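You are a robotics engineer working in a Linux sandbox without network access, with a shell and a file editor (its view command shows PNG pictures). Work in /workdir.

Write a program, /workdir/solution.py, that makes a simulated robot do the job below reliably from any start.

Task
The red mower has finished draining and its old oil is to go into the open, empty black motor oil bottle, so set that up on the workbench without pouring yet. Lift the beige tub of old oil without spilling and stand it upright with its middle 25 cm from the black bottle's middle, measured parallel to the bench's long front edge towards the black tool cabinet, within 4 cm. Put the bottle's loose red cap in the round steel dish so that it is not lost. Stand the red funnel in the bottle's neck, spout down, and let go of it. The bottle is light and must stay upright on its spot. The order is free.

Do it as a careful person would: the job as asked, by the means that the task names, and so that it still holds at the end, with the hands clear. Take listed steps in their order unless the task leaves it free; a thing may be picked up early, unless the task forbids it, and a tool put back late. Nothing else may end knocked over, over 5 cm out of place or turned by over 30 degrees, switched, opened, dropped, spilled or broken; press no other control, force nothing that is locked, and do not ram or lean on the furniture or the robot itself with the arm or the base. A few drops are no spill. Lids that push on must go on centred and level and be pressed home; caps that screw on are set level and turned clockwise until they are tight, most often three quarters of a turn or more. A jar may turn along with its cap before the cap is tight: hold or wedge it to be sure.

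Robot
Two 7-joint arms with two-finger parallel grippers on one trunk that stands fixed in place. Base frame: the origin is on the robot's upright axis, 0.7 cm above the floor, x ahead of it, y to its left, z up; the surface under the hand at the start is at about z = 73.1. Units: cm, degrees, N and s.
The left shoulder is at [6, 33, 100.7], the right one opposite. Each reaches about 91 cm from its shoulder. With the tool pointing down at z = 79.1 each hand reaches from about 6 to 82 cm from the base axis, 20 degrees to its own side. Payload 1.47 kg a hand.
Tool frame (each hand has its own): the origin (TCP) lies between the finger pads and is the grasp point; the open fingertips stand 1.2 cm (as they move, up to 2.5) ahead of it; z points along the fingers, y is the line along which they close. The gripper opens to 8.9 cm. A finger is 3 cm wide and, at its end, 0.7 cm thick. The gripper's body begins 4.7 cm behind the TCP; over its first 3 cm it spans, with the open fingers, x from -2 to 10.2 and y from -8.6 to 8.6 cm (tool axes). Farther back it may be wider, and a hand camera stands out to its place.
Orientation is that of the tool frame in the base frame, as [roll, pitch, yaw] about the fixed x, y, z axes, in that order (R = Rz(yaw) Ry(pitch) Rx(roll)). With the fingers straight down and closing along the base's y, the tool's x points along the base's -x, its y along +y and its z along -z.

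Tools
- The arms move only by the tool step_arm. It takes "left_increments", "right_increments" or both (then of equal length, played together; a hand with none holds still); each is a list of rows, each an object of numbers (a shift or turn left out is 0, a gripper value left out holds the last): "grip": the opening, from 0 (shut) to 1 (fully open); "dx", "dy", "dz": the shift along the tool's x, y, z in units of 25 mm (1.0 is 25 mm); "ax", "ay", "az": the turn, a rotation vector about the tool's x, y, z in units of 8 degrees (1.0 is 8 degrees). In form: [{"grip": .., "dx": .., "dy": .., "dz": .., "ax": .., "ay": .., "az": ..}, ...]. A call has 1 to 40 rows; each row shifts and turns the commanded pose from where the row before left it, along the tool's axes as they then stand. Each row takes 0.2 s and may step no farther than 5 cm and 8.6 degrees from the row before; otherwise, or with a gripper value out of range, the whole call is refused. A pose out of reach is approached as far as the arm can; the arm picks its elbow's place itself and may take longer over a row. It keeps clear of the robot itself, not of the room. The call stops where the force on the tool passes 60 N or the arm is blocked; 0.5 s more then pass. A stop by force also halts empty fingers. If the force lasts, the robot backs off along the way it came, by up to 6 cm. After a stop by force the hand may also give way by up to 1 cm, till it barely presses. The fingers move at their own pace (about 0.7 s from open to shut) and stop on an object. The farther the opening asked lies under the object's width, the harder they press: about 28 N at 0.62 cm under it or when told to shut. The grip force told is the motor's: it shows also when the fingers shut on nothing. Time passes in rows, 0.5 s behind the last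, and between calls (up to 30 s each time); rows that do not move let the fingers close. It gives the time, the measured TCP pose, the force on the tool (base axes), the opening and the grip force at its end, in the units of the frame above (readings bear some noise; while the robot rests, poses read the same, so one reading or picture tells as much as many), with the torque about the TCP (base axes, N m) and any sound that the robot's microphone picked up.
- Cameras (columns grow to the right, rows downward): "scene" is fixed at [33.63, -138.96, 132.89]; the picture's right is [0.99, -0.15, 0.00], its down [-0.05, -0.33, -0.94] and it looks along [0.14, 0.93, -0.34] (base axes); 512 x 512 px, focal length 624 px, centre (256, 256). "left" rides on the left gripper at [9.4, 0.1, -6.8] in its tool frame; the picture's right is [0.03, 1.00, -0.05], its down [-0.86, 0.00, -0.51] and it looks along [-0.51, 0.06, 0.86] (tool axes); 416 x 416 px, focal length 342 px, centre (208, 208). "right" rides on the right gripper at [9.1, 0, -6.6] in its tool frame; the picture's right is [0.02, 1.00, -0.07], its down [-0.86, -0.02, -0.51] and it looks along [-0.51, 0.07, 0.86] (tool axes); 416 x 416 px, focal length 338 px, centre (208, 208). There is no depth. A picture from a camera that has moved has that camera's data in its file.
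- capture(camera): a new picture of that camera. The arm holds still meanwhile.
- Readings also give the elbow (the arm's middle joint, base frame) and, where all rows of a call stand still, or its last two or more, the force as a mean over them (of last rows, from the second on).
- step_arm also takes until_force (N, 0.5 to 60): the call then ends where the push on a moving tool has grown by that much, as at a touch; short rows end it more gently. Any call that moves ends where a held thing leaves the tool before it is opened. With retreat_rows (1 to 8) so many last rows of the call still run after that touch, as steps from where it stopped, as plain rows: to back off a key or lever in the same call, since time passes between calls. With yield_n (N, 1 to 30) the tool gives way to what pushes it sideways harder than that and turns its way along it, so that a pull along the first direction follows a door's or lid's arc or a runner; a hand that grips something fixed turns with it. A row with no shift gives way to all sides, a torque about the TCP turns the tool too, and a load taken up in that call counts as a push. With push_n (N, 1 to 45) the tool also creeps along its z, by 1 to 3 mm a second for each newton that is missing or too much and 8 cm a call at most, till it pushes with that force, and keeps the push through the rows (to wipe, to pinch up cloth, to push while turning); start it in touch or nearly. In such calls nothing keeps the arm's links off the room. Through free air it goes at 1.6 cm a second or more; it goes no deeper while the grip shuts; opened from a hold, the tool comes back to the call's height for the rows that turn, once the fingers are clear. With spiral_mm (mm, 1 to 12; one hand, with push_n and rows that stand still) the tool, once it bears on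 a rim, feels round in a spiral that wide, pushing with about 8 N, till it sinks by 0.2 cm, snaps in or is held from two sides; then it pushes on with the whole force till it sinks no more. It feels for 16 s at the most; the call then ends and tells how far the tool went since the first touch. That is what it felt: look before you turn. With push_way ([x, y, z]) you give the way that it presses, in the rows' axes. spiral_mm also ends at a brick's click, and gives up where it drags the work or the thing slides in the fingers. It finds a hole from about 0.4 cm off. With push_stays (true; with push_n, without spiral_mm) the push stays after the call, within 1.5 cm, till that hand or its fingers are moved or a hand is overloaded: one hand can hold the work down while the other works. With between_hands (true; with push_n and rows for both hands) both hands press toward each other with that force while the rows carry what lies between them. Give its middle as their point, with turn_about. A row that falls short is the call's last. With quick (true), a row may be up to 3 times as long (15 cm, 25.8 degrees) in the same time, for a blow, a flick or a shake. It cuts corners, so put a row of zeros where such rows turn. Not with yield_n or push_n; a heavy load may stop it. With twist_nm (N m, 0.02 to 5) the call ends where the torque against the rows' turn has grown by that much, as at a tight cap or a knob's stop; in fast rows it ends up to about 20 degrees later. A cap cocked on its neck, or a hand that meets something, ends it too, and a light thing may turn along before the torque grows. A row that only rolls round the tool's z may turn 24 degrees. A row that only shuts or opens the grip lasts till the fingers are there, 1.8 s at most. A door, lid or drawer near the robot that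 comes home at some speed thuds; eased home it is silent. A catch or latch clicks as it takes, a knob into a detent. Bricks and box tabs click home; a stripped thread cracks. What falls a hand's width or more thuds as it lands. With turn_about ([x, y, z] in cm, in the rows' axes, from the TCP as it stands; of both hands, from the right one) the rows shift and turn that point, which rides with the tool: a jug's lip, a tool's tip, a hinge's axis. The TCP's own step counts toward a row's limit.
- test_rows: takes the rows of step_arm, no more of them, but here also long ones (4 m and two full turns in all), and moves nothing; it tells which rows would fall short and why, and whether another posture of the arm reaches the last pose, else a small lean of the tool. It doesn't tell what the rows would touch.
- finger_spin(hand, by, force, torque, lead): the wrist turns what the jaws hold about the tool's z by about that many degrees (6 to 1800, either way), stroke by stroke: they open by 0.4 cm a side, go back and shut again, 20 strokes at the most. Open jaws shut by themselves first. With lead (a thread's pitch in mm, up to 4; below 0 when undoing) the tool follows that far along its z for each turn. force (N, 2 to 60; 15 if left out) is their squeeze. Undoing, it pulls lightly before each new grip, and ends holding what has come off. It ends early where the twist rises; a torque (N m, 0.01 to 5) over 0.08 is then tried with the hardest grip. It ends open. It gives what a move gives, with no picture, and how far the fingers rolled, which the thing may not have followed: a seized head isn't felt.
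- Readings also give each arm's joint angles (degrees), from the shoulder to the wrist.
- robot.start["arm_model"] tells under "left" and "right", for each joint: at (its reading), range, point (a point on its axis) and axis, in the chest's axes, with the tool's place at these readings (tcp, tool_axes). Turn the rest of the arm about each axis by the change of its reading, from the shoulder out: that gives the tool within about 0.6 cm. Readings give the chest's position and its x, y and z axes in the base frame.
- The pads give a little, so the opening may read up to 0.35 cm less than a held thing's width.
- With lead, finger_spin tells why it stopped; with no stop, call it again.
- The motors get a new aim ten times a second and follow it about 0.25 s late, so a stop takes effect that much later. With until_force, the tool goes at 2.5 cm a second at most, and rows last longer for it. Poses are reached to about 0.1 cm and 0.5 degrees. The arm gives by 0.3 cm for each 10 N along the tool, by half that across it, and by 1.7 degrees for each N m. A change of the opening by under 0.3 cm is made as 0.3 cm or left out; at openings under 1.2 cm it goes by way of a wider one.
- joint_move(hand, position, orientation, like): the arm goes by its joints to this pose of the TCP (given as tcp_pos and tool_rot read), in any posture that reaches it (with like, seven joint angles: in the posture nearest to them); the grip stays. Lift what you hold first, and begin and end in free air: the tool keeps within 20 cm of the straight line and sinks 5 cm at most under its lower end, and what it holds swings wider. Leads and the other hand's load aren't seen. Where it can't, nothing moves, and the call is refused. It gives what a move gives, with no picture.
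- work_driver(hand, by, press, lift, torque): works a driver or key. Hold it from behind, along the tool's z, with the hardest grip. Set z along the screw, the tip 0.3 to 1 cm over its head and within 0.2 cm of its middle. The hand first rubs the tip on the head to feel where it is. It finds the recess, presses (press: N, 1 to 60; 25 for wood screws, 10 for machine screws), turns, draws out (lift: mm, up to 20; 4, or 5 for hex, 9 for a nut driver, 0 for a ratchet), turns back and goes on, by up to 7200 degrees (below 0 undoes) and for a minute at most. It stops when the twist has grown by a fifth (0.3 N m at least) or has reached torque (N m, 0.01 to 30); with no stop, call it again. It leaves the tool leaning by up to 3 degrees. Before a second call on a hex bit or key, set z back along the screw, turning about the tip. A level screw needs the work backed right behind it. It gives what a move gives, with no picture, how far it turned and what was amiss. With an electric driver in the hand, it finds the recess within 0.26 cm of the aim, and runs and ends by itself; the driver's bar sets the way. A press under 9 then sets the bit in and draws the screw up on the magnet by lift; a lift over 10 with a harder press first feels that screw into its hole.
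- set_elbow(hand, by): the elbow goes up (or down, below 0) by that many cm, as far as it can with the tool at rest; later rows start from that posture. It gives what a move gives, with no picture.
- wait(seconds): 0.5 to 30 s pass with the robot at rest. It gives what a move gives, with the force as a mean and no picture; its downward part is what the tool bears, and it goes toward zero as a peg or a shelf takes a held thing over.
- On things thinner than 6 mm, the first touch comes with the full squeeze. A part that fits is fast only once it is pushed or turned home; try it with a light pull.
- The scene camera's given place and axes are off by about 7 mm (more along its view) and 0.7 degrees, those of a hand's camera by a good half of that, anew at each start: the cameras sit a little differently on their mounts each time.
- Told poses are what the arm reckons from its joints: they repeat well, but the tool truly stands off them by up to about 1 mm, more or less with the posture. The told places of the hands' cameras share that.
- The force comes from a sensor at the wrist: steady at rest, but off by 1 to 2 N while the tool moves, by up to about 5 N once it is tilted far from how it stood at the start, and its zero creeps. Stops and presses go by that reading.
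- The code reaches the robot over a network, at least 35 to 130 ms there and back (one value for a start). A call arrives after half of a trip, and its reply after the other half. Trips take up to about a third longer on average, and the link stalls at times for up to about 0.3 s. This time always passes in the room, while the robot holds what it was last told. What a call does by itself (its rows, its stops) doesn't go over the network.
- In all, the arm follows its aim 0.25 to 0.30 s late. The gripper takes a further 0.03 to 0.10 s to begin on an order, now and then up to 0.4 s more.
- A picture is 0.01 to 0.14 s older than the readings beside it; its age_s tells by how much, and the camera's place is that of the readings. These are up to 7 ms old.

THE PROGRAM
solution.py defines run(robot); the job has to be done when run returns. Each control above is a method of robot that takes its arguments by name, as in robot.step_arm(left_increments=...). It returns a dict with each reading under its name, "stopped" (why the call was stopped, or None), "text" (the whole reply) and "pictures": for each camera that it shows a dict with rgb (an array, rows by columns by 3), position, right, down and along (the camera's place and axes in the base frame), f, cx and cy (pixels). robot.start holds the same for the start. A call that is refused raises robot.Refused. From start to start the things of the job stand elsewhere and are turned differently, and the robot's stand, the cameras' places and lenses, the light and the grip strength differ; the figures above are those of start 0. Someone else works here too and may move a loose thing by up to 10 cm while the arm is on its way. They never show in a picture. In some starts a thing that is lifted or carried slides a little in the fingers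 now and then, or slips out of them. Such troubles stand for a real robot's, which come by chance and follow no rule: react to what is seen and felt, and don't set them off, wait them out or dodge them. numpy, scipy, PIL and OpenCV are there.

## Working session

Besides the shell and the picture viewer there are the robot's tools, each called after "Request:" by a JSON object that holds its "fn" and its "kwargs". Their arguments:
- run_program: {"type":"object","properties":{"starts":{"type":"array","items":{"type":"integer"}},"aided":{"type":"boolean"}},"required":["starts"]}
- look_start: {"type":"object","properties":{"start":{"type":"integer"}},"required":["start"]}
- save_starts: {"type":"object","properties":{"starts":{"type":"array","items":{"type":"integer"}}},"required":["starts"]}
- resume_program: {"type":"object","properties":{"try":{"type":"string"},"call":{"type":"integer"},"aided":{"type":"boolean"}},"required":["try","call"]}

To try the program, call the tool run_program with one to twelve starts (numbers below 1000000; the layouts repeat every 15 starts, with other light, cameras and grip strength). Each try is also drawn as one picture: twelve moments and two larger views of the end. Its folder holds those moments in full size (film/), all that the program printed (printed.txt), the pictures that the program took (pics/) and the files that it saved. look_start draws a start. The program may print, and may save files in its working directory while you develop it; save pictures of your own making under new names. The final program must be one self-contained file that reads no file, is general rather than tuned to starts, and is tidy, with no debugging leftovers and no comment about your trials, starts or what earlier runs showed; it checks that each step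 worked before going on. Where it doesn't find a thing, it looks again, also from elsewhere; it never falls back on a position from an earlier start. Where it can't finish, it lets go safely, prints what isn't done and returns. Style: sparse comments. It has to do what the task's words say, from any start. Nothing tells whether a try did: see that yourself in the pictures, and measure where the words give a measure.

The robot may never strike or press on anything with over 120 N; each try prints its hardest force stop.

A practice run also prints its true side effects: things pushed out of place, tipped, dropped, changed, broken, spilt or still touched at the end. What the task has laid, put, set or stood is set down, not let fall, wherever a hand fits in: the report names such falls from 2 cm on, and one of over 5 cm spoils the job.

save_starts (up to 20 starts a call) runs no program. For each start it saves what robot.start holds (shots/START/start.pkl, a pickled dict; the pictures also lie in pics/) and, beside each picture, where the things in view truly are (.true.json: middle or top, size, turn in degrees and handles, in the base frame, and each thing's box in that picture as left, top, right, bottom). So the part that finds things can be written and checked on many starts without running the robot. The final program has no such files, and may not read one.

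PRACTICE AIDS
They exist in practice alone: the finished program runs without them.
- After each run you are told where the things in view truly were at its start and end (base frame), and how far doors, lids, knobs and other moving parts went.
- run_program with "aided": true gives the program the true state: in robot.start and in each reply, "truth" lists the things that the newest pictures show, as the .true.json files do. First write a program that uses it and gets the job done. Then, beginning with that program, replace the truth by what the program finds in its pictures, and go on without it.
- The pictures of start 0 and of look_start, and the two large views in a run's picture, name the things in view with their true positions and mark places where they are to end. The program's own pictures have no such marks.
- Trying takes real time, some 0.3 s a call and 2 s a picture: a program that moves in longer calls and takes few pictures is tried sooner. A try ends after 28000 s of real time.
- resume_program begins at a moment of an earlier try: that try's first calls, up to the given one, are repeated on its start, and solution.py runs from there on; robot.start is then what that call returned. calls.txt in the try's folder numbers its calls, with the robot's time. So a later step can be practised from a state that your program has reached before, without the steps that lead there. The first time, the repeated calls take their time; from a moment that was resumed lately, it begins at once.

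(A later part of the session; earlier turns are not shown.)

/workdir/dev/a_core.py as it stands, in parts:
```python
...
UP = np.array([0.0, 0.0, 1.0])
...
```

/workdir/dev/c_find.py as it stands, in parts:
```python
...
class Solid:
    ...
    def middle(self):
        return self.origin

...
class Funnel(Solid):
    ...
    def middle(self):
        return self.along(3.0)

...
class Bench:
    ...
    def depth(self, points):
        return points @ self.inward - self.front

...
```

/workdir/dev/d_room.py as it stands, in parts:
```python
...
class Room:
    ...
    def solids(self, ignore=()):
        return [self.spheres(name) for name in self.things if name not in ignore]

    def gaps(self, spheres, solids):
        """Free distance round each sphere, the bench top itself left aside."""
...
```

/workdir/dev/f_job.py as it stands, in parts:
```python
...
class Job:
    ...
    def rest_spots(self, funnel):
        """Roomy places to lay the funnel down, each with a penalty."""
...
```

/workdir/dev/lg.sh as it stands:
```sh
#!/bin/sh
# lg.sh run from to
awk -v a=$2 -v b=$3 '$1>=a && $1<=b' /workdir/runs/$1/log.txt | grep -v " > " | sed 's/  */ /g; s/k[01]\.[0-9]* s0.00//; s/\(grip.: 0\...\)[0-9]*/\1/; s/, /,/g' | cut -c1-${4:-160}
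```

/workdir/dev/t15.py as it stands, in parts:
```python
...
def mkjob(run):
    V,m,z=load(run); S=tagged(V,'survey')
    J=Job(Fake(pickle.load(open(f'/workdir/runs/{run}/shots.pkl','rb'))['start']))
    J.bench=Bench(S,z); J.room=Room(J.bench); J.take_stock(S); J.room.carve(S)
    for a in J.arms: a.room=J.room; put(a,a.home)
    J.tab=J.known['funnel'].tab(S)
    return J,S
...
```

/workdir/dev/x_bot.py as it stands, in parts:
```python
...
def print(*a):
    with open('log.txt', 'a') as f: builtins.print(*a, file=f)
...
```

```bash
cd /workdir/dev && cat t15.py && cat e_arm.py d_room.py && ./lg.sh 022_start132 60 140 170 | grep -v '~ look' | cut -c1-170 | head -90
```

```text
from t7 import *
class Fake:
    class Refused(Exception): pass
    def __init__(s,start): s.start=dict(start)
def mkjob(run):
    V,m,z=load(run); S=tagged(V,'survey')
    J=Job(Fake(pickle.load(open(f'/workdir/runs/{run}/shots.pkl','rb'))['start']))
    J.bench=Bench(S,z); J.room=Room(J.bench); J.take_stock(S); J.room.carve(S)
    for a in J.arms: a.room=J.room; put(a,a.home)
    J.tab=J.known['funnel'].tab(S)
    return J,S
def put(a,pose,q=None):
    st=a.link.state; st[a.hand+'_tcp_pos']=pose[0]; st[a.hand+'_tool_rot']=Rotation.from_matrix(pose[1]).as_euler('xyz',degrees=True); st[a.hand+'_joint angles']=a.chain.posture(*pose) if q is None else q
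def desc(g): return g and '%s yaw%d lean%d'%(g.arm.hand[0],bearing(-matrix(swing(g.pose[1][:,2],-UP))@g.pose[1][:,0]),angle(g.pose[1][:,2],-UP))
def plan_all(J):
    out=[]; ok=True
    for n,f in (('cap',J.cap_grasps),('funnel',J.funnel_grasps),('funnel',J.funnel_grasps),('tub',J.tub_grasps)):
        t=time.process_time(); g=next((g for g in f(J.known[n]) if g.arm.can_go(backed(g.pose,STANDOFF),g.opening)),None); out.append('| %s %.1fs'%(desc(g),time.process_time()-t))
        F=J.known['funnel']; ok&=bool(g)
        if n=='cap' and g:
            C=J.known['cap']; D=J.known['dish']; w=J.cap_way(g.arm,g.pose,C)
            out.append('h%.0f'%(w[-1][0][2]-g.pose[0][2]) if w else 'NOCARRY'); ok&=bool(w); J.note('cap',C.at(D.origin-UP))
        if n=='funnel' and g and g.opening>4:
            l=F.relative(g.pose).carried(g.then[-1]); out.append('to %s hd %d'%(np.round(l.middle-F.middle)[:2].astype(int),bearing(l.axis))); J.note(n,F.lying(level(l.middle)+J.bench.z*UP,bearing(l.axis))); J.tab=None
        elif n=='funnel':
            if g:
                a=g.arm; u=[g.pose]+g.then; put(a,u[-1],a.postures([backed(g.pose,8)]+u)[-1]); a.load=F.relative(g.pose); del J.room.things['funnel']
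                t=time.process_time(); p=next((p for p in J.over_neck(a,a.load) if a.can_go(p[0],1)),None); out.append('neck m%.1f %.1fs'%(p[1],time.process_time()-t) if p else 'NONECK'); ok&=bool(p)
                a.load=None; put(a,a.home)
            J.note(n,F.at(J.known['bottle'].origin+7.5*UP,-UP))
        if n=='tub' and g:
            T=J.known['tub']; w=J.tub_way(g.arm,g.pose,T); out.append('legs%d h%.1f m%.1f'%(len(w)-1,w[0][0][2]-g.pose[0][2],g.arm.margin(w,4,T.relative(g.pose),['tub'])))
    return ok,out
if __name__=='__main__':
  for run in [RUNS[int(i)] for i in sys.argv[1:]] or RUNS:
    J,S=mkjob(run); print(run[9:],*plan_all(J)[1])


# ---------------------------------------------------------------- the arms

def shifted(pose, shift):
    return pose[0] + shift, pose[1]


def backed(pose, distance):
    return shifted(pose, -distance * pose[1][:, 2])


def turned(pose, rot, pivot):
    return pivot + rot @ (pose[0] - pivot), rot @ pose[1]


def level(v):
    return v * [1, 1, 0]


def ranked(options, rate, enough=3.0, least=0.4):
    """Of (penalty, plan) options, yields plans with their clearance, by falling clearance less penalty."""
    waiting, rated = sorted(options, key=lambda option: -option[0]), []
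    while waiting or rated:
        if rated and (not waiting or rated[-1][0] >= enough - waiting[-1][0]):
            yield rated.pop()[1:]
            continue
        penalty, plan = waiting.pop()
        margin = min(rate(plan), enough)
        if margin >= least:
            rated = sorted(rated + [(margin - penalty, plan, margin)], key=lambda entry: entry[0])


def choose(options, rate, enough=3.0, least=0.4):
    return next(ranked(options, rate, enough, least), (None, -np.inf))


class Link:
    """The robot's controls and its latest readings."""

    def __init__(self, robot):
        self.robot, self.state = robot, robot.start

    def call(self, control, **arguments):
        try:
            self.state = getattr(self.robot, control)(**arguments)
        except self.robot.Refused as refusal:
            raise Refused(f"a move was refused ({refusal})") from None
        return self.state


class Arm:
    """One arm's readings, pictures and clearance-checked moves."""

    def __init__(self, link, hand):
        self.link, self.hand = link, hand
        self.chain, self.camera = Chain(link.state, hand), Camera(hand)
        self.tour = [(np.array(pos, float), downward(yaw, lean)) for pos, yaw, lean in SURVEY[hand]]
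        self.home = self.tour[-1]
        self.parked = self.chain.posture(*self.home)
        self.other = self.room = self.load = self.lost = None

    def reading(self, name):
        return np.array(self.link.state[f"{self.hand}_{name}"], float)

    @property
    def pose(self):
        return self.reading("tcp_pos"), Rotation.from_euler("xyz", self.reading("tool_rot"), degrees=True).as_matrix()

    @property
    def joints(self):
        return self.reading("joint angles")

    @property
    def opening(self):
        return float(self.reading("opening"))

    @property
    def held(self):
        return self.load.carried(self.pose)

    def look(self):
        picture = self.link.robot.capture(camera=self.hand)["pictures"][self.hand]
        return View(picture, self.camera, self.pose, self.opening)

    def grip(self, opening):
        if abs(opening - self.opening) > 0.2:
            self.link.call("step_arm", **{f"{self.hand}_increments": [{"grip": min(1.0, opening / FULL_OPENING)}]})

    def check(self, reply):
        """Whether a move ended at an expected touch; raises if it went wrong."""
        stopped = reply["stopped"] or ""
        if self.load and ("left the tool" in stopped or self.opening < 0.1):
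            self.lost, self.load = self.held, None
            raise Failed("it slipped out of the fingers")
        if "as much as was asked" in stopped:
            return True
        if stopped or "out of reach" in reply["text"]:
            raise Failed(f"the {self.hand} arm fell short ({stopped or 'out of reach'})")
        return False

    def move(self, *poses, step=4.0, swivel=8.0, gentle=False, **options):
        rows = as_rows(route([self.pose, *poses], step, swivel, gentle))
        return any(self.check(self.link.call("step_arm", **{f"{self.hand}_increments": rows[i:i + 40]}, **options))
                   for i in range(0, len(rows), 40))

    def jump(self, pose, like):
        euler = Rotation.from_matrix(pose[1]).as_euler("xyz", degrees=True)
        self.check(self.link.call("joint_move", hand=self.hand, position=pose[0].tolist(), orientation=euler.tolist(),
                                  like=like.tolist()))

    def parts(self, q, opening):
        """Spheres round the hand, the forearm and the upper arm with its column."""
        pos, rot, joints, axes = self.chain.forward(q)
        elbow = joints[4] + axes[4] * ((joints[3] - joints[4]) @ axes[4])
        upper = np.vstack([rod(joints[0], joints[2], 6.0), rod(joints[0], joints[0] - 28 * UP, 7.0)])
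        return (pos, rot), placed(hand_spheres(opening), (pos, rot)), rod(joints[4], elbow, 6.0), upper

    def clearance(self, postures, opening, load=None, ignore=()):
        """The least free distance round arm and load; a load is forgiven what it touches at first."""
        other = self.other
        solids = self.room.solids(ignore) + [[np.r_[other.chain.shoulder, 13.0]]]
        solids += other.parts(other.joints if other.load else other.parked, FULL_OPENING)[1:]
        least, spheres, poses = np.inf, [], []
        for q in postures:
            pose, hand, forearm, upper = self.parts(q, opening)
            body = np.vstack([hand[hand[:, 3] > 1], forearm])
            least = min(least, sphere_gaps(hand, upper).min(), 3 * (body[:, 2] - body[:, 3] - self.room.bench.z).min(),
                        self.chain.slack(q) / 4)
            spheres += [hand, forearm]
            poses.append(pose)
        if load:
            balls = load.spheres()
            cargo = np.array([placed(balls, pose) for pose in poses])
            gaps = self.room.gaps(np.vstack(cargo), solids).reshape(len(poses), -1)
            pardon = np.maximum(0, 2 - gaps[0] - 0.2 * np.linalg.norm((cargo - cargo[0])[..., :2], axis=-1))
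            least = min(least, (gaps + pardon).min())
        return min(least, self.room.gaps(np.vstack(spheres), solids).min())

    def postures(self, poses, q=None):
        """Joint angles along straight legs, or None where the arm cannot follow them."""
        q = self.chain.posture(*poses[0]) if q is None else q
        found = []
        for pose in route(poses, 2.5, 9):
            before, q = q, None if q is None else self.chain.solve(*pose, q)
            if q is None or q[3] < 25 or np.abs(q - before).max() > 30:
                return None
            found.append(q)
        return found

    def margin(self, poses, opening, load=None, ignore=(), q=None):
        postures = self.postures(poses, q)
        return self.clearance(postures, opening, load, ignore) if postures else -np.inf

    def exits(self, pose, q, opening, wanted):
        """Clear ways from a pose out into free air, shortest first, each with its last joint angles."""
        bench, (pos, rot) = self.room.bench, pose
        need = min(wanted, self.clearance([q], opening, self.load) - 1 / wanted)
        plumb = matrix(swing(rot[:, 2], -UP)) @ rot
        inwards = level(self.chain.shoulder - pos)
        endings = [(0, rot)]
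        if angle(rot[:, 2], -UP) > 15:
            endings.append((0, plumb))
        if np.linalg.norm(inwards) > 55:
            endings.append((0.2 * inwards, plumb))
        found = []
        for height, depth in ((26 if self.load else 18, 70), (30, 44), (38, 38), (46, 32), (52, 22)):
            back = -bench.inward * max(0, bench.depth(pos) - depth)
            rise = max(0, bench.z + height - pos[2])
            firsts = UP * min(rise, 14), -8 * rot[:, 2], UP * rise, back, 0 * UP
            for (draw, last), first in product(endings, firsts):
                legs = [pose, shifted(pose, first), (pos + back + draw + UP * rise, last)]
                postures = self.postures(legs, q)
                if postures and abs(postures[-1][5]) < 118 and self.clearance(postures, opening, self.load) >= need:
                    legs[1:] = [b for a, b in zip(legs, legs[1:]) if len(route([a, b])) > 1]
                    found.append((legs, postures[-1]))
                    break
        return found

    def ways(self, goal, opening):
        """Yields clear ways to a pose, lowest first: straight legs, then joint angles to swing to and more legs."""
        start, q, end = self.pose, self.joints, self.chain.posture(*goal)
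        if end is None:
            return
        if self.room is None:
            yield [], end, [goal]
            return
        straight = self.postures([start, goal], q)
        if straight and np.abs(straight[-1] - end)[3:].max() < 12:
            need = min(2.5, self.clearance([q, end], opening, self.load) - 0.4)
            if self.clearance(straight, opening, self.load) >= need:
                yield [goal], None, []
        for wanted in (2.5, 1.0):
            pairs = product(*(enumerate(self.exits(*ends, opening, wanted)) for ends in ((start, q), (goal, end))))
            for (_, (out, a)), (_, (down, b)) in sorted(pairs, key=lambda pair: pair[0][0] + pair[1][0]):
                sweep = np.linspace(a, b, int(np.abs(b - a).max() / 6) + 3)
                if self.clearance(sweep, opening, self.load) >= wanted + 1:
                    yield out[1:], b, down[::-1]

    def can_go(self, goal, opening):
        return any(self.ways(goal, opening))

    def level_way(self, start, span, lifts, load, ignore=(), q=None):
        """Legs on which a load is lifted as little as may be and taken along span, round what is in the way."""
        sideways = np.cross(UP, span) / (np.linalg.norm(span) + 1e-6)
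        options = []
        for lift, share, offset in product(lifts, (0.1, 0.5, 0.9), (0, -4, 4, -8, 8, -14, 14, -22, 22)):
            corner = share * span + offset * sideways
            detour = np.linalg.norm(corner) + np.linalg.norm(span - corner) - np.linalg.norm(span)
            if self.room.bench.holds(load.carried(start).origin + corner, load.radius) if offset else share == 0.5:
                stops = [0 * span, corner, span] if offset else [0 * span, span]
                legs = [shifted(start, stop + lift * UP) for stop in stops]
                options.append((0.04 * detour + 0.6 * (lift - lifts[0]), legs))
        arrived = load.carried(shifted(start, span + lifts[-1] * UP)).spheres()
        enough = min(3.0, self.margin([start], 4.0, load, ignore, q),
                     self.room.gaps(arrived, self.room.solids(ignore)).min())
        return choose(options, lambda legs: self.margin([start] + legs, 4.0, load, ignore, q),
                      max(enough, 1.0), np.clip(enough - 0.3, -1.5, 0.4))[0]

    def carry(self, legs, gentle=False):
        if legs is None:
            raise Failed("there is no clear way for the load")
        self.move(*legs, step=2, swivel=6, gentle=gentle)

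    def set_down(self, drop, force):
        """Lowers the load by about that much, till it is felt to stand."""
        goal = shifted(self.pose, -drop * UP)
        for _ in range(3):
            touched = self.move(shifted(goal, -0.6 * UP), step=0.3, until_force=force)
            if not touched or self.pose[0][2] < goal[0][2] + 2:
                break

    def travel(self, goal):
        if not self.other.load:
            self.other.park()
        self.go(goal)

    def go(self, goal):
        for skip in (0, 2, 5):
            for out, q, down in islice(self.ways(goal, self.opening), skip, skip + 1):
                with suppress(Refused):
                    self.move(*out, gentle=bool(self.load))
                    if down:
                        self.jump(down[0], q)
                    self.move(*down[1:], gentle=bool(self.load))
                    return
        raise Failed(f"the {self.hand} arm has no clear way")

    def park(self):
        if np.linalg.norm(self.pose[0] - self.home[0]) > 1:
            self.go(self.home)

    def viewpoints(self, target, distance, leans, ignore=()):
        """Poses from which the camera has a clear sight of a point, with their joint angles."""
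        solids = self.room.solids(ignore)
        if self.other.load:
            solids += self.other.parts(self.other.joints, self.other.opening)[1:3]
        for yaw, lean in product(range(0, 360, 30), leans):
            rot = downward(yaw, lean)
            sight = rot @ LINE_OF_SIGHT
            pose = target - distance * sight - rot @ LENS, rot
            if self.room.gaps(rod(target - 9 * sight, target - distance * sight, 0, 12), solids).min() > 2.5:
                q = self.chain.posture(*pose)
                if q is not None and self.clearance([q], FULL_OPENING) > 4:
                    yield pose, q


# ---------------------------------------------------------------- obstacles

def hand_spheres(opening):
    half, tip = opening / 2, fingertip(opening)
    finger = np.array([[-0.75, half + 0.4, tip - 0.75, 0.8], [0.75, half + 0.4, tip - 0.75, 0.8],
                       [0, half + 0.9, tip - 2.6, 1.5], [0, half + 1.8, -2.6, 2.1], [0, half / 2 + 3.8, -5.6, 2.5],
                       [0, 3, -10, 3.5]])
    body = [[9.3, 0, -7.6, 2.4], [6, 0, -10.3, 1.8], [-5.8, 0, -11.5, 2.8],
            [0, 0, -15, 4.6], [0, 0, -20, 4.6], [0, 0, -25, 5.0]]
    return np.vstack([finger, finger * [1, -1, 1, 1], body])


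def placed(spheres, pose):
    return np.c_[pose[0] + spheres[:, :3] @ pose[1].T, spheres[:, 3]]


def rod(a, b, radius, count=6):
    return np.c_[np.linspace(a, b, count), np.full(count, radius)]


def sphere_gaps(spheres, others):
    return (cdist(spheres[:, :3], others[:, :3]) - others[:, 3]).min(1) - spheres[:, 3]


class Room:
    """The bench, the job's things on it and a height map of everything else."""

    def __init__(self, bench):
        self.bench, self.things = bench, {}
        self.grid = bench.grid(0, 1.0)
        self.voxels = self.grid[:, :, None] + np.arange(0.5, 27)[:, None] * UP
        self.votes = np.zeros(self.voxels.shape, np.int16)
        self.seen, self.footprints = np.zeros((2,) + self.grid.shape[:-1], np.uint8)
        self.heights = self.field = None

    def spheres(self, name):
        thing = self.things[name]
        return bottle_spheres(thing, self.bench.rightward) if name == "bottle" else thing.spheres()

    def hull(self, name):
        if name == "bottle":
            return np.vstack([s[:3] + s[3] * corners(*[(-1, 1)] * 3) for s in self.spheres(name)])
        return self.things[name].rings(self.things[name].cover)

    def carve(self, views):
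        """Space is empty where views look through it onto bare wood."""
        hulls = [self.hull(name) for name in self.things]
        for hull in hulls:
            cells = np.round(hull[:, 1::-1] - AREA[0, ::-1]).astype(np.int32)
            cv2.fillConvexPoly(self.footprints, cv2.convexHull(cells), 1)
        for view in views:
            pixels = np.moveaxis(np.indices(view.clear.shape)[::-1], 0, -1).astype(float)
            telling = view.clear * self.bench.holds(view.onto(pixels, self.bench.z), 0.5)
            for hull in hulls:
                view.fill(telling, hull, 0)
            ballots = np.dstack([telling * view.bare, telling * view.foreign, telling])
            self.votes += sample(ballots, view.project(self.voxels)) > 0.5
            self.seen = np.minimum(self.seen + view.sees(self.grid), 2)
        bare, foreign, cast = np.moveaxis(self.votes, -1, 0)
        empty = bare > foreign // 3
        evidence = np.where(empty, foreign / 3 - bare, np.where(foreign >= np.maximum(2, 0.4 * cast), 1.0, -0.05))
        heights = np.pad(evidence, ((0, 0), (0, 0), (1, 0))).cumsum(2).argmax(2)
        ceiling = np.logical_and.accumulate(~empty | (np.arange(27) < heights[..., None]), axis=2).sum(2)
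        heights = np.where(self.seen < 2, ceiling, np.minimum(ceiling, heights + np.clip(2 * heights - 7, 0, 6)))
        heights = ndimage.grey_opening(heights * self.bench.holds(self.grid, 0.5) * (self.footprints == 0), 2)
        self.heights = heights * (heights > 1)
        self.field = ndimage.distance_transform_edt(np.arange(50) >= self.heights[..., None]) - 0.7

    def solids(self, ignore=()):
        return [self.spheres(name) for name in self.things if name not in ignore]

    def gaps(self, spheres, solids):
        """Free distance round each sphere, the bench top itself left aside."""
        centres, radii = spheres[:, :3], spheres[:, 3]
        cells = (centres - np.r_[AREA[0], self.bench.z + 0.5]).T
        depth, height = self.bench.depth(centres), centres[:, 2] - self.bench.z
        bottle = self.things.get("bottle")
        mower = np.maximum(MOWER_DEPTH * (bottle.scale if bottle else 0.95) - depth, MOWER_HEIGHT - height)
        gaps = np.minimum(ndimage.map_coordinates(self.field, cells, order=1, mode="nearest"), mower) - radii
        if bottle:
            offset = (centres - bottle.origin) @ self.bench.rightward
            tools = np.max([TOOLS_OFFSET - offset, TOOLS_DEPTH - depth, height - TOOLS_HEIGHT], axis=0)
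            gaps = np.minimum(gaps, np.maximum(tools - radii, 1.5))
        return np.minimum(gaps, sphere_gaps(spheres, np.vstack(solids))) if solids else gapsbash: ./lg.sh: Permission denied
```

```bash
cd /workdir/dev && cat > t31.py <<'E'
from t15 import *
for run in RUNS:
    J,S=mkjob(run); F=J.known['funnel']; B=J.bench
    grid=B.grid(3.0,3.0).reshape(-1,3)
    out=[]
    for p,s in J.rest_spots(F):
        out.append('(%d,%d d%d r%.0f p%.1f)'%(s[0],s[1],B.depth(s),J.room.gaps(np.r_[s+3*UP,0][None],J.room.solids(['funnel']))[0],p))
    print(run[9:],'F',F.middle[:2].round(),'d%d'%B.depth(F.middle),'ax%.1f'%F.axis[2],'front %.0f'%B.front,*out)
E
python3 t31.py; grep -v '~ look' ../runs/022_start132/log.txt | sed -n '60,130p' | cut -c1-160
```

```text
0 F [ 38. -40.] d17 ax1.0 front 25 (41,-39 d20 r20 p0.0) (41,-30 d19 r16 p0.2) (50,-39 d29 r18 p0.3) (50,-30 d28 r15 p0.4) (56,-45 d35 r16 p0.5)
1 F [ 35. -34.] d13 ax1.0 front 23 (41,-33 d19 r18 p0.0) (41,-24 d19 r17 p0.2) (50,-33 d28 r18 p0.3) (50,-24 d28 r14 p0.5) (56,-39 d34 r14 p0.7)
2 F [ 29. -20.] d7 ax1.0 front 22 (41,-21 d19 r25 p0.0) (41,-12 d19 r22 p0.1) (41,-30 d19 r18 p0.1) (50,-21 d28 r16 p0.3) (50,-12 d28 r16 p0.3)
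3 F [ 46. -23.] d25 ax1.0 front 22 (44,-24 d23 r15 p0.0) (50,-30 d29 r17 p0.2) (41,-33 d20 r20 p0.3) (56,-36 d35 r15 p0.4) (38,-18 d16 r16 p0.5)
4 F [ 35. -17.] d14 ax1.0 front 21 (41,-24 d19 r16 p0.0) (50,-24 d28 r16 p0.2) (53,-33 d31 r15 p0.5) (35,-18 d13 r12 p0.6) (59,-39 d37 r14 p0.9)
5 F [ 53. -12.] d30 ax1.0 front 22 (50,-18 d27 r15 p0.0) (41,-15 d18 r15 p0.2) (44,-24 d20 r21 p0.2) (53,-27 d29 r17 p0.3) (41,-33 d17 r15 p0.6)
6 F [ 49. -29.] d24 ax1.0 front 21 (50,-27 d25 r16 p0.0) (44,-21 d20 r23 p0.2) (59,-27 d34 r15 p0.2) (53,-18 d29 r15 p0.3) (47,-12 d24 r17 p0.4)
7 F [ 31. -17.] d7 ax1.0 front 24 (41,-18 d18 r24 p0.0) (41,-27 d18 r21 p0.1) (44,-9 d20 r16 p0.2) (50,-18 d27 r15 p0.3) (50,-27 d27 r18 p0.3)
8 F [ 40. -27.] d16 ax1.0 front 22 (41,-27 d17 r22 p0.0) (41,-18 d18 r15 p0.2) (50,-27 d26 r17 p0.2) (41,-36 d17 r14 p0.3) (56,-33 d32 r15 p0.5)
9 F [ 27. -34.] d6 ax1.0 front 20 (38,-27 d17 r15 p0.0) (44,-21 d23 r17 p0.2) (35,-18 d14 r13 p0.7) (53,-21 d32 r13 p0.7) (35,-36 d14 r10 p0.8)
10 F [ 60. -26.] d26 ax1.0 front 31 (59,-24 d25 r15 p0.0) (56,-33 d21 r15 p0.2) (50,-21 d16 r14 p0.6) (53,-42 d17 r15 p0.6) (59,-15 d26 r9 p1.5)
11 F [ 37. -10.] d16 ax1.0 front 20 (38,-9 d17 r16 p0.0) (41,-18 d20 r17 p0.1) (50,-21 d29 r16 p0.4) (38,0 d17 r12 p0.7) (56,-27 d34 r14 p0.9)
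12 F [ 34. -15.] d7 ax1.0 front 26 (47,-21 d19 r16 p0.0) (47,-30 d19 r15 p0.2) (56,-24 d28 r14 p0.5) (41,-12 d14 r12 p0.5) (44,-39 d16 r16 p0.7)
13 F [ 31. -21.] d5 ax1.0 front 22 (44,-18 d19 r16 p0.0) (44,-9 d20 r23 p0.1) (53,-18 d28 r15 p0.3) (41,0 d18 r19 p0.3) (50,-3 d26 r16 p0.4)
14 F [ 55. -34.] d20 ax1.0 front 33 (56,-27 d21 r15 p0.0) (56,-18 d22 r19 p0.3) (50,-33 d15 r14 p0.4) (50,-12 d16 r15 p0.8) (50,-42 d15 r11 p0.8)
 56  94.0      ~ step_ l 9 [46.67, 6.1, 125.99] F [-0.1, -0.1, -0.2] o 8.87 q [54, -1, -14, 74, -11, 93, 37]  
 57  94.0      < note Neck([44.2   6.01 94.24] [-0. -0.  1.] k1.00 s1.00) 0.0s ('TRUE', [44.1, 6.0, 84.7], 0)
 57  94.0     > pick funnel .
 57  94.0      > locate funnel
 58  97.3       ~ step_ l 7 [49.99, -5.43, 103.01] F [-0.2, -0.1, -0.3] o 8.87 q [49, 27, -18, 71, 18, 88, 61]  
 60 100.5       ~ step_ l 9 [36.7, -15.84, 108.38] F [-0.1, -0.1, 0.1] o 8.87 q [67, 7, -6, 95, -10, 63, 34]  
 61 100.5       < note Funnel([ 34.23 -14.54  73.67] [-0.  0.  1.] k1.00 s0.92) 0.0s ('TRUE', [35.2, -14.4, 79.9], 0)
 61 100.5      > spout_grasps Funnel([ 34.23 -14.54  73.67] [-0.  0.  1.] k1.00 s0.92)
 62 102.6      ~ step_ r {'grip': 0.5617977528089887} [40.01, -46.01, 123.99] F [0.0, 0.0, 0.1] o 5.0 q [-22, -15, -1, 87, 4, 105, 120]  
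 63 107.2      ~ step_ l 16 [42.0, 45.99, 123.83] F [-0.1, -0.4, -0.3] o 8.87 q [33, -13, -42, 80, -9, 109, 84]  
 64 111.3      ~ joint r 0 [33.02, -7.66, 103.63] F [0.0, 0.3, 0.0] o 5.0 q [58, 9, 7, 102, -31, 112, -36]  
 65 112.9      ~ step_ r 5 [32.98, -7.72, 89.01] F [-0.1, 0.0, 0.0] o 5.0 q [60, 19, 2, 113, -29, 93, -27]  
 67 116.9      ~ step_ r 17 [34.15, -13.92, 84.12] F [-0.1, 0.3, 0.3] o 5.0 q [56, 16, 0, 126, -34, 81, -25]  
 68 118.1      ~ step_ r {'grip': 0.0} [34.18, -13.9, 84.09] F [0.0, 0.2, 0.1] o 1.76 q [56, 16, 0, 126, -34, 81, -25]  
 68 118.1     < pick Grasp(right [ 34.12 -13.92  84.07] z[ 0.14 -0.78 -0.62] then=True) 1.4s 
 69 120.7     ~ step_ r 23 [40.48, -21.8, 88.28] F [0.0, 0.5, 0.5] o 0.0 q [41, -13, -19, 145, -15, 51, -67] STOP stopped in row 11 (right hand): the held thing
 69 120.7     FAILED seat_funnel it slipped out of the fingers
 69 120.7    > let_go funnel
 69 120.7     < note Funnel([ 39.31 -15.14  77.55] [ 0.12 -0.68  0.72] k1.00 s0.00) 0.0s ('TRUE', [35.2, -14.4, 79.9], 0)
 70 121.9     ~ step_ r {'grip': 0.33707865168539325} [40.49, -21.82, 88.28] F [-0.3, 0.1, 0.0] o 3.01 q [41, -13, -19, 145, -15, 51, -67]  
 71 123.5     ~ step_ r 5 [40.22, -20.77, 96.21] F [-0.1, 0.5, -0.1] o 3.01 q [41, -20, -16, 136, -14, 65, -67]  
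 71 123.5    > funnel_seated
 71 123.5    < funnel_seated False 0.0s 
 71 123.5    > seat_funnel
 71 123.5     > locate bottle
 72 128.4      ~ joint r 0 [40.03, -46.05, 123.98] F [-0.2, 0.5, 0.3] o 3.01 q [-21, -15, -2, 87, 4, 106, 120]  
 73 131.0      ~ step_ l 6 [44.16, 24.14, 120.48] F [0.0, -0.1, 0.0] o 8.87 q [40, -15, -28, 92, 5, 98, 104]  
 75 133.7      ~ step_ l 9 [46.3, 7.28, 126.05] F [0.2, -0.4, -0.3] o 8.87 q [53, 5, -12, 65, -16, 103, 66]  
 76 133.7      < note Neck([44.15  6.05 94.24] [ 0. -0.  1.] k1.00 s0.97) 0.0s ('TRUE', [44.1, 6.0, 84.7], 0)
 76 133.7     > pick funnel .
 76 133.7      > locate funnel
 77 136.0       ~ step_ l 6 [48.76, -1.52, 105.85] F [0.3, -0.3, -0.6] o 8.87 q [45, 14, -13, 86, 15, 81, 90]  
 79 139.3       ~ step_ l 13 [41.91, 45.94, 123.99] F [0.0, -0.3, -0.3] o 8.87 q [29, -13, -39, 81, -8, 109, 83]  
 80 141.3       ~ step_ r 7 [39.74, -35.22, 105.92] F [-0.2, 0.3, 0.0] o 3.01 q [-12, -26, 0, 127, 12, 82, 76]  
 81 142.5       ~ step_ r {'grip': 1.0} [39.72, -35.22, 105.98] F [-0.2, 0.5, 0.3] o 8.84 q [-12, -26, 0, 127, 12, 82, 76]  
 82 142.5       < note Funnel([ 37.7  -12.15  73.7 ] [-0.  0.  1.] k1.00 s0.94) 0.0s ('TRUE', [38.6, -12.3, 79.9], 0)
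 82 142.5      > spout_grasps Funnel([ 37.7  -12.15  73.7 ] [-0.  0.  1.] k1.00 s0.94)
 83 144.6      ~ step_ r {'grip': 0.5617977528089887} [39.72, -35.23, 105.98] F [-0.2, 0.6, 0.4] o 4.97 q [-12, -26, 0, 127, 12, 82, 76]  
 84 146.6      ~ step_ r 6 [38.9, -18.97, 89.0] F [0.2, 0.2, 0.5] o 4.97 q [0, -4, -5, 145, 54, 69, 41]  
 86 150.7      ~ step_ r 17 [37.83, -12.76, 84.11] F [0.0, 0.1, 0.3] o 4.97 q [7, 2, 1, 147, 67, 59, 36]  
 87 151.8      ~ step_ r {'grip': 0.0} [37.82, -12.77, 84.11] F [0.1, 0.2, 0.2] o 1.73 q [7, 2, 1, 147, 66, 59, 36]  
 87 151.8     < pick Grasp(right [ 37.81 -12.77  84.09] z[-0.14  0.78 -0.62] then=True) 1.3s 
 88 157.1     ~ step_ r 23 [40.94, -16.78, 80.34] F [-0.3, 0.5, -0.1] o 1.73 q [14, 9, 34, 149, -81, 57, 151]  
 89 160.0     ~ step_ r 12 [41.03, -16.78, 76.71] F [-0.4, 0.6, 1.2] o 1.73 q [16, 18, 32, 147, -88, 60, 158]  
 89 160.0     > release right holds Funnel([ 49.44 -22.68  78.55] [-0.8   0.55 -0.24] k1.00 s0.00) tip [ 39.75 -15.95  75.61] funnel 4.50
 89 160.0      < note Funnel([ 49.44 -22.68  78.55] [-0.8   0.55 -0.24] k1.00 s0.00) 0.0s ('TRUE', [38.6, -12.3, 79.9], 0)
 90 161.2      ~ step_ r {'grip': 0.5056179775280899} [41.01, -16.81, 76.69] F [-0.2, 0.4, 0.3] o 4.52 q [16, 18, 32, 147, -88, 60, 158]  
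 91 163.1      ~ step_ r 6 [35.84, -13.2, 81.6] F [-0.7, 0.7, 0.2] o 4.52 q [20, 6, 40, 149, -70, 62, 151]  
 91 163.1     > pick funnel .
 91 163.1      > locate funnel
 92 166.6       ~ step_ r 9 [47.12, -23.59, 109.46] F [0.0, 0.3, 0.1] o 4.52 q [5, -6, 16, 103, -15, 90, 112]  
 93 168.6       ~ step_ r {'grip': 1.0} [47.11, -23.6, 109.45] F [-0.1, 0.2, 0.1] o 8.87 q [5, -6, 16, 103, -15, 90, 112]  
 95 170.5       ~ step_ r 6 [38.0, -36.58, 104.2] F [-0.1, 0.4, 0.4] o 8.87 q [-6, -35, -6, 137, 8, 74, 107]  
 96 170.5       < note Funnel([ 51.12 -17.21  79.11] [-0.9   0.18 -0.39] k1.00 s0.96) 0.0s ('TRUE', [46.0, -15.5, 76.3], 113)
 96 170.5      > rim_grasps Funnel([ 51.12 -17.21  79.11] [-0.9   0.18 -0.39] k1.00 s0.96)
 97 172.8      ~ step_ r {'grip': 0.4044943820224719} [38.03, -36.55, 104.19] F [0.1, 0.6, 0.1] o 3.56 q [-6, -35, -6, 137, 8, 74, 107]  
 98 177.7      ~ joint r 0 [52.15, -20.93, 91.67] F [0.2, 0.3, -0.1] o 3.56 q [4, 26, 0, 91, 20, 91, -92]  
 99 178.4      ~ step_ r 1 [52.25, -20.94, 90.13] F [0.4, 0.3, 0.2] o 3.56 q [4, 27, 0, 93, 20, 89, -92]  
101 182.5      ~ step_ r 17 [48.33, -18.5, 83.36] F [0.2, 0.3, 0.0] o 3.56 q [7, 26, 2, 107, 21, 76, -94]  
102 183.7      ~ step_ r {'grip': 0.0} [48.34, -18.51, 83.41] F [-0.1, 0.5, 1.5] o 0.88 q [6, 26, 2, 106, 21, 76, -94]  
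102 183.7     < pick Grasp(right [ 48.36 -18.51  83.51] z[-0.48  0.3  -0.82] then=True) 1.7s 
103 186.7     ~ step_ r 14 [43.54, -17.51, 88.7] F [0.0, 0.6, -0.1] o 0.0 q [4, -19, 22, 163, 0, 6, -72] STOP stopped in row 13 (right hand): the held thing lef
103 186.7     FAILED seat_funnel it slipped out of the fingers
103 186.7    > let_go funnel
103 186.7     < note Funnel([ 48.75 -16.64  85.81] [-0.11  0.02 -0.99] k1.00 s0.00) 0.0s ('TRUE', [46.0, -15.5, 76.3], 113)
104 187.7     ~ step_ r {'grip': 0.33707865168539325} [43.54, -17.54, 88.71] F [-0.3, 0.4, 0.0] o 3.01 q [4, -19, 22, 163, 0, 6, -72]  
105 189.1     ~ step_ r 4 [39.63, -18.32, 95.7] F [0.0, 0.9, 0.3] o 3.01 q [13, -40, 14, 164, 5, 26, -75]  {'heard': 'thud, thud'}
105 189.1    > funnel_seated
105 189.1    < funnel_seated False 0.0s 
105 189.1    > seat_funnel
105 189.1     > locate bottle
```

```bash
cd /workdir/dev && sed -n 1,177p a_core.py
```

```text
"""Sets the bench up for decanting old oil: cap into the dish, funnel into the bottle, tub beside the bottle.

The hand cameras find the bench and the things on it. Lengths are in cm and angles in degrees;
a pose is a (position, rotation matrix) pair in the base frame.
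"""

from collections import namedtuple
from contextlib import suppress
from functools import cached_property
from itertools import combinations, islice, product

import cv2
import numpy as np
from scipy import ndimage, optimize
from scipy.spatial.distance import cdist
from scipy.spatial.transform import Rotation

UP = np.array([0.0, 0.0, 1.0])
HANDS = ("left", "right")
SIDE = {"left": 1.0, "right": -1.0}
WOOD = np.array([1.0, 0.73, 0.57])
AREA = np.array([[8.0, -72.0], [104.0, 68.0]])
FULL_OPENING = 8.9
WIDE_SEARCH = (2.0, 1.5, 1.0, 0.6, 0.3)
LENS, LINE_OF_SIGHT = np.array([9.25, 0.0, -6.7]), np.array([-0.51, 0.0, 0.86])

# The tipped mower overhangs the bench beyond this distance from the front edge and above this height.
MOWER_DEPTH, MOWER_HEIGHT = 54.0, 27.0

# Chrome tools mirror the wood and escape the height map, so their corner of the bench is shunned.
TOOLS_OFFSET, TOOLS_DEPTH, TOOLS_HEIGHT = 51.0, 32.0, 11.0

# Tool position, yaw and lean for the first look round; each hand's last pose is also where it parks.
SURVEY = {
    "left": (((30, 4, 125), 0, -3), ((48, 4, 120), 0, 8), ((42, 28, 124), 25, 0), ((46, 24, 122), 95, -5),
             ((48, 16, 122), 180, -10), ((52, 24, 122), 305, 12), ((42, 46, 124), 275, 0)),
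    "right": (((30, -14, 125), 0, -3), ((54, -12, 119), -3, 5), ((50, -22, 121), -65, 0), ((38, -34, 124), -105, 0),
              ((46, -26, 122), 180, -10), ((50, -40, 122), 98, 3), ((40, -46, 124), 38, 5)),
}


class Failed(Exception):
    """A step did not work."""


class Refused(Failed):
    """The robot would not make a move."""


# ---------------------------------------------------------------- geometry

def unit(v):
    v = np.asarray(v, float)
    return v / np.linalg.norm(v, axis=-1, keepdims=True)


def turn(axis, degrees):
    return Rotation.from_rotvec(unit(axis) * np.radians(degrees)).as_matrix()


def rotvec(matrix):
    return cv2.Rodrigues(np.ascontiguousarray(matrix))[0].ravel()


def matrix(vector):
    return cv2.Rodrigues(np.asarray(vector, float))[0]


def heading(degrees):
    return np.array([np.cos(np.radians(degrees)), np.sin(np.radians(degrees)), 0.0])


def downward(yaw=0.0, lean=0.0):
    """Tool axes with the fingers down, then leaning towards the heading yaw."""
    return turn(UP, yaw) @ turn([0, -1, 0], lean) @ np.diag([-1.0, 1.0, -1.0])


def frame(z, y):
    z = unit(z)
    y = unit(y - z * (z @ y))
    return np.column_stack([np.cross(y, z), y, z])


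def across(axis):
    u = unit(np.cross(axis, UP if abs(axis[2]) < 0.9 else [1.0, 0, 0]))
    return u, np.cross(axis, u)


def swing(a, b):
    """Rotation vector of the shortest turn from direction a to direction b."""
    n = np.cross(a, b)
    return n / (np.linalg.norm(n) + 1e-12) * np.arctan2(np.linalg.norm(n), a @ b)


def angle(a, b):
    return np.degrees(np.arccos(np.clip(unit(a) @ unit(b), -1, 1)))


def bearing(v):
    return np.degrees(np.arctan2(v[1], v[0]))


def route(poses, step=4.0, swivel=8.0, gentle=False):
    """The pose after each row along straight legs, the first pose included."""
    out = [poses[0]]
    for (p0, r0), (p1, r1) in zip(poses, poses[1:]):
        w = rotvec(r1 @ r0.T)
        count = max(np.linalg.norm(p1 - p0) / step, np.degrees(np.linalg.norm(w)) / swivel)
        if count < 1e-4:
            continue
        if gentle:
            shares = (1 - np.cos(np.linspace(0, np.pi, int(count * 1.6) + 4))) / 2
        else:
            shares = np.linspace(0, 1, int(np.ceil(count)) + 1)
        out += [(p0 + (p1 - p0) * s, matrix(w * s) @ r0) for s in shares[1:]]
    return out


def as_rows(poses):
    rows = []
    for (p0, r0), (p1, r1) in zip(poses, poses[1:]):
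        values = np.r_[r0.T @ (p1 - p0) / 2.5, np.degrees(rotvec(r0.T @ r1)) / 8]
        rows.append(dict(zip(("dx", "dy", "dz", "ax", "ay", "az"), map(float, values))))
    return rows


class Chain:
    """Kinematics of one arm."""

    def __init__(self, start, hand):
        model = start["arm_model"][hand]
        origin, axes = np.array(start["chest position"]), np.array(start["chest axes"])
        self.side = SIDE[hand]
        self.zero = np.array(model["at"])
        self.low, self.high = np.array(model["range"]).T + [[2], [-2]]
        self.points = origin + np.array(model["point"]) @ axes
        self.axes = unit(np.array(model["axis"]) @ axes)
        self.tcp = origin + np.array(model["tcp"]) @ axes
        self.tool = Rotation.from_matrix((np.array(model["tool_axes"]) @ axes).T).as_matrix()
        self.shoulder = self.points[0]

    def forward(self, q):
        rot, shift = np.eye(3), np.zeros(3)
        points, axes = np.empty((7, 3)), np.empty((7, 3))
        for i, change in enumerate(np.radians(q - self.zero)):
            points[i], axes[i] = rot @ self.points[i] + shift, rot @ self.axes[i]
            rot = rot @ matrix(self.axes[i] * change)
            shift = points[i] - rot @ self.points[i]
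        return rot @ self.tcp + shift, rot @ self.tool, points, axes

    def slack(self, q):
        return np.minimum(q - self.low, self.high - q).min()

    def solve(self, pos, rot, q, elbow=1.0):
        """Joint angles near q that reach the pose, or None; elbow is how readily the elbow swings out."""
        weights = np.array([1, 1, elbow, 1, 1, 1, 1])
        for _ in range(40):
            p, r, points, axes = self.forward(q)
            error = np.r_[(pos - p) / 30, rotvec(rot @ r.T)]
            if np.abs(error).max() < 2e-3:
                return q
            jac = np.vstack([np.cross(axes, p - points).T / 30, axes.T]) * weights
            step = weights * (jac.T @ np.linalg.solve(jac @ jac.T + 1e-3 * np.eye(6), error))
            step *= min(1.0, 0.5 / (np.abs(step).max() + 1e-9))
            q = np.clip(q + np.degrees(step), self.low, self.high)
        return None

    def posture(self, pos, rot):
        """Elbow-up joint angles for a pose, or None."""
        base = bearing(pos - 25 * rot[:, 2] - self.shoulder)
        yaw = bearing(-matrix(swing(rot[:, 2], -UP)) @ rot[:, 0])
        roll = self.side * ((yaw - base) % 360 - 180)
        for last in (roll, -roll)[:1 + (abs(roll) > 110)]:
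            q = self.solve(pos, rot, np.array([-self.side * base, -10, 0, 110, 0, 70, last]), 0.25)
            if q is not None and q[3] > 28 and abs(q[2]) < 45 and self.slack(q) > 3:
                return q
        return None
```

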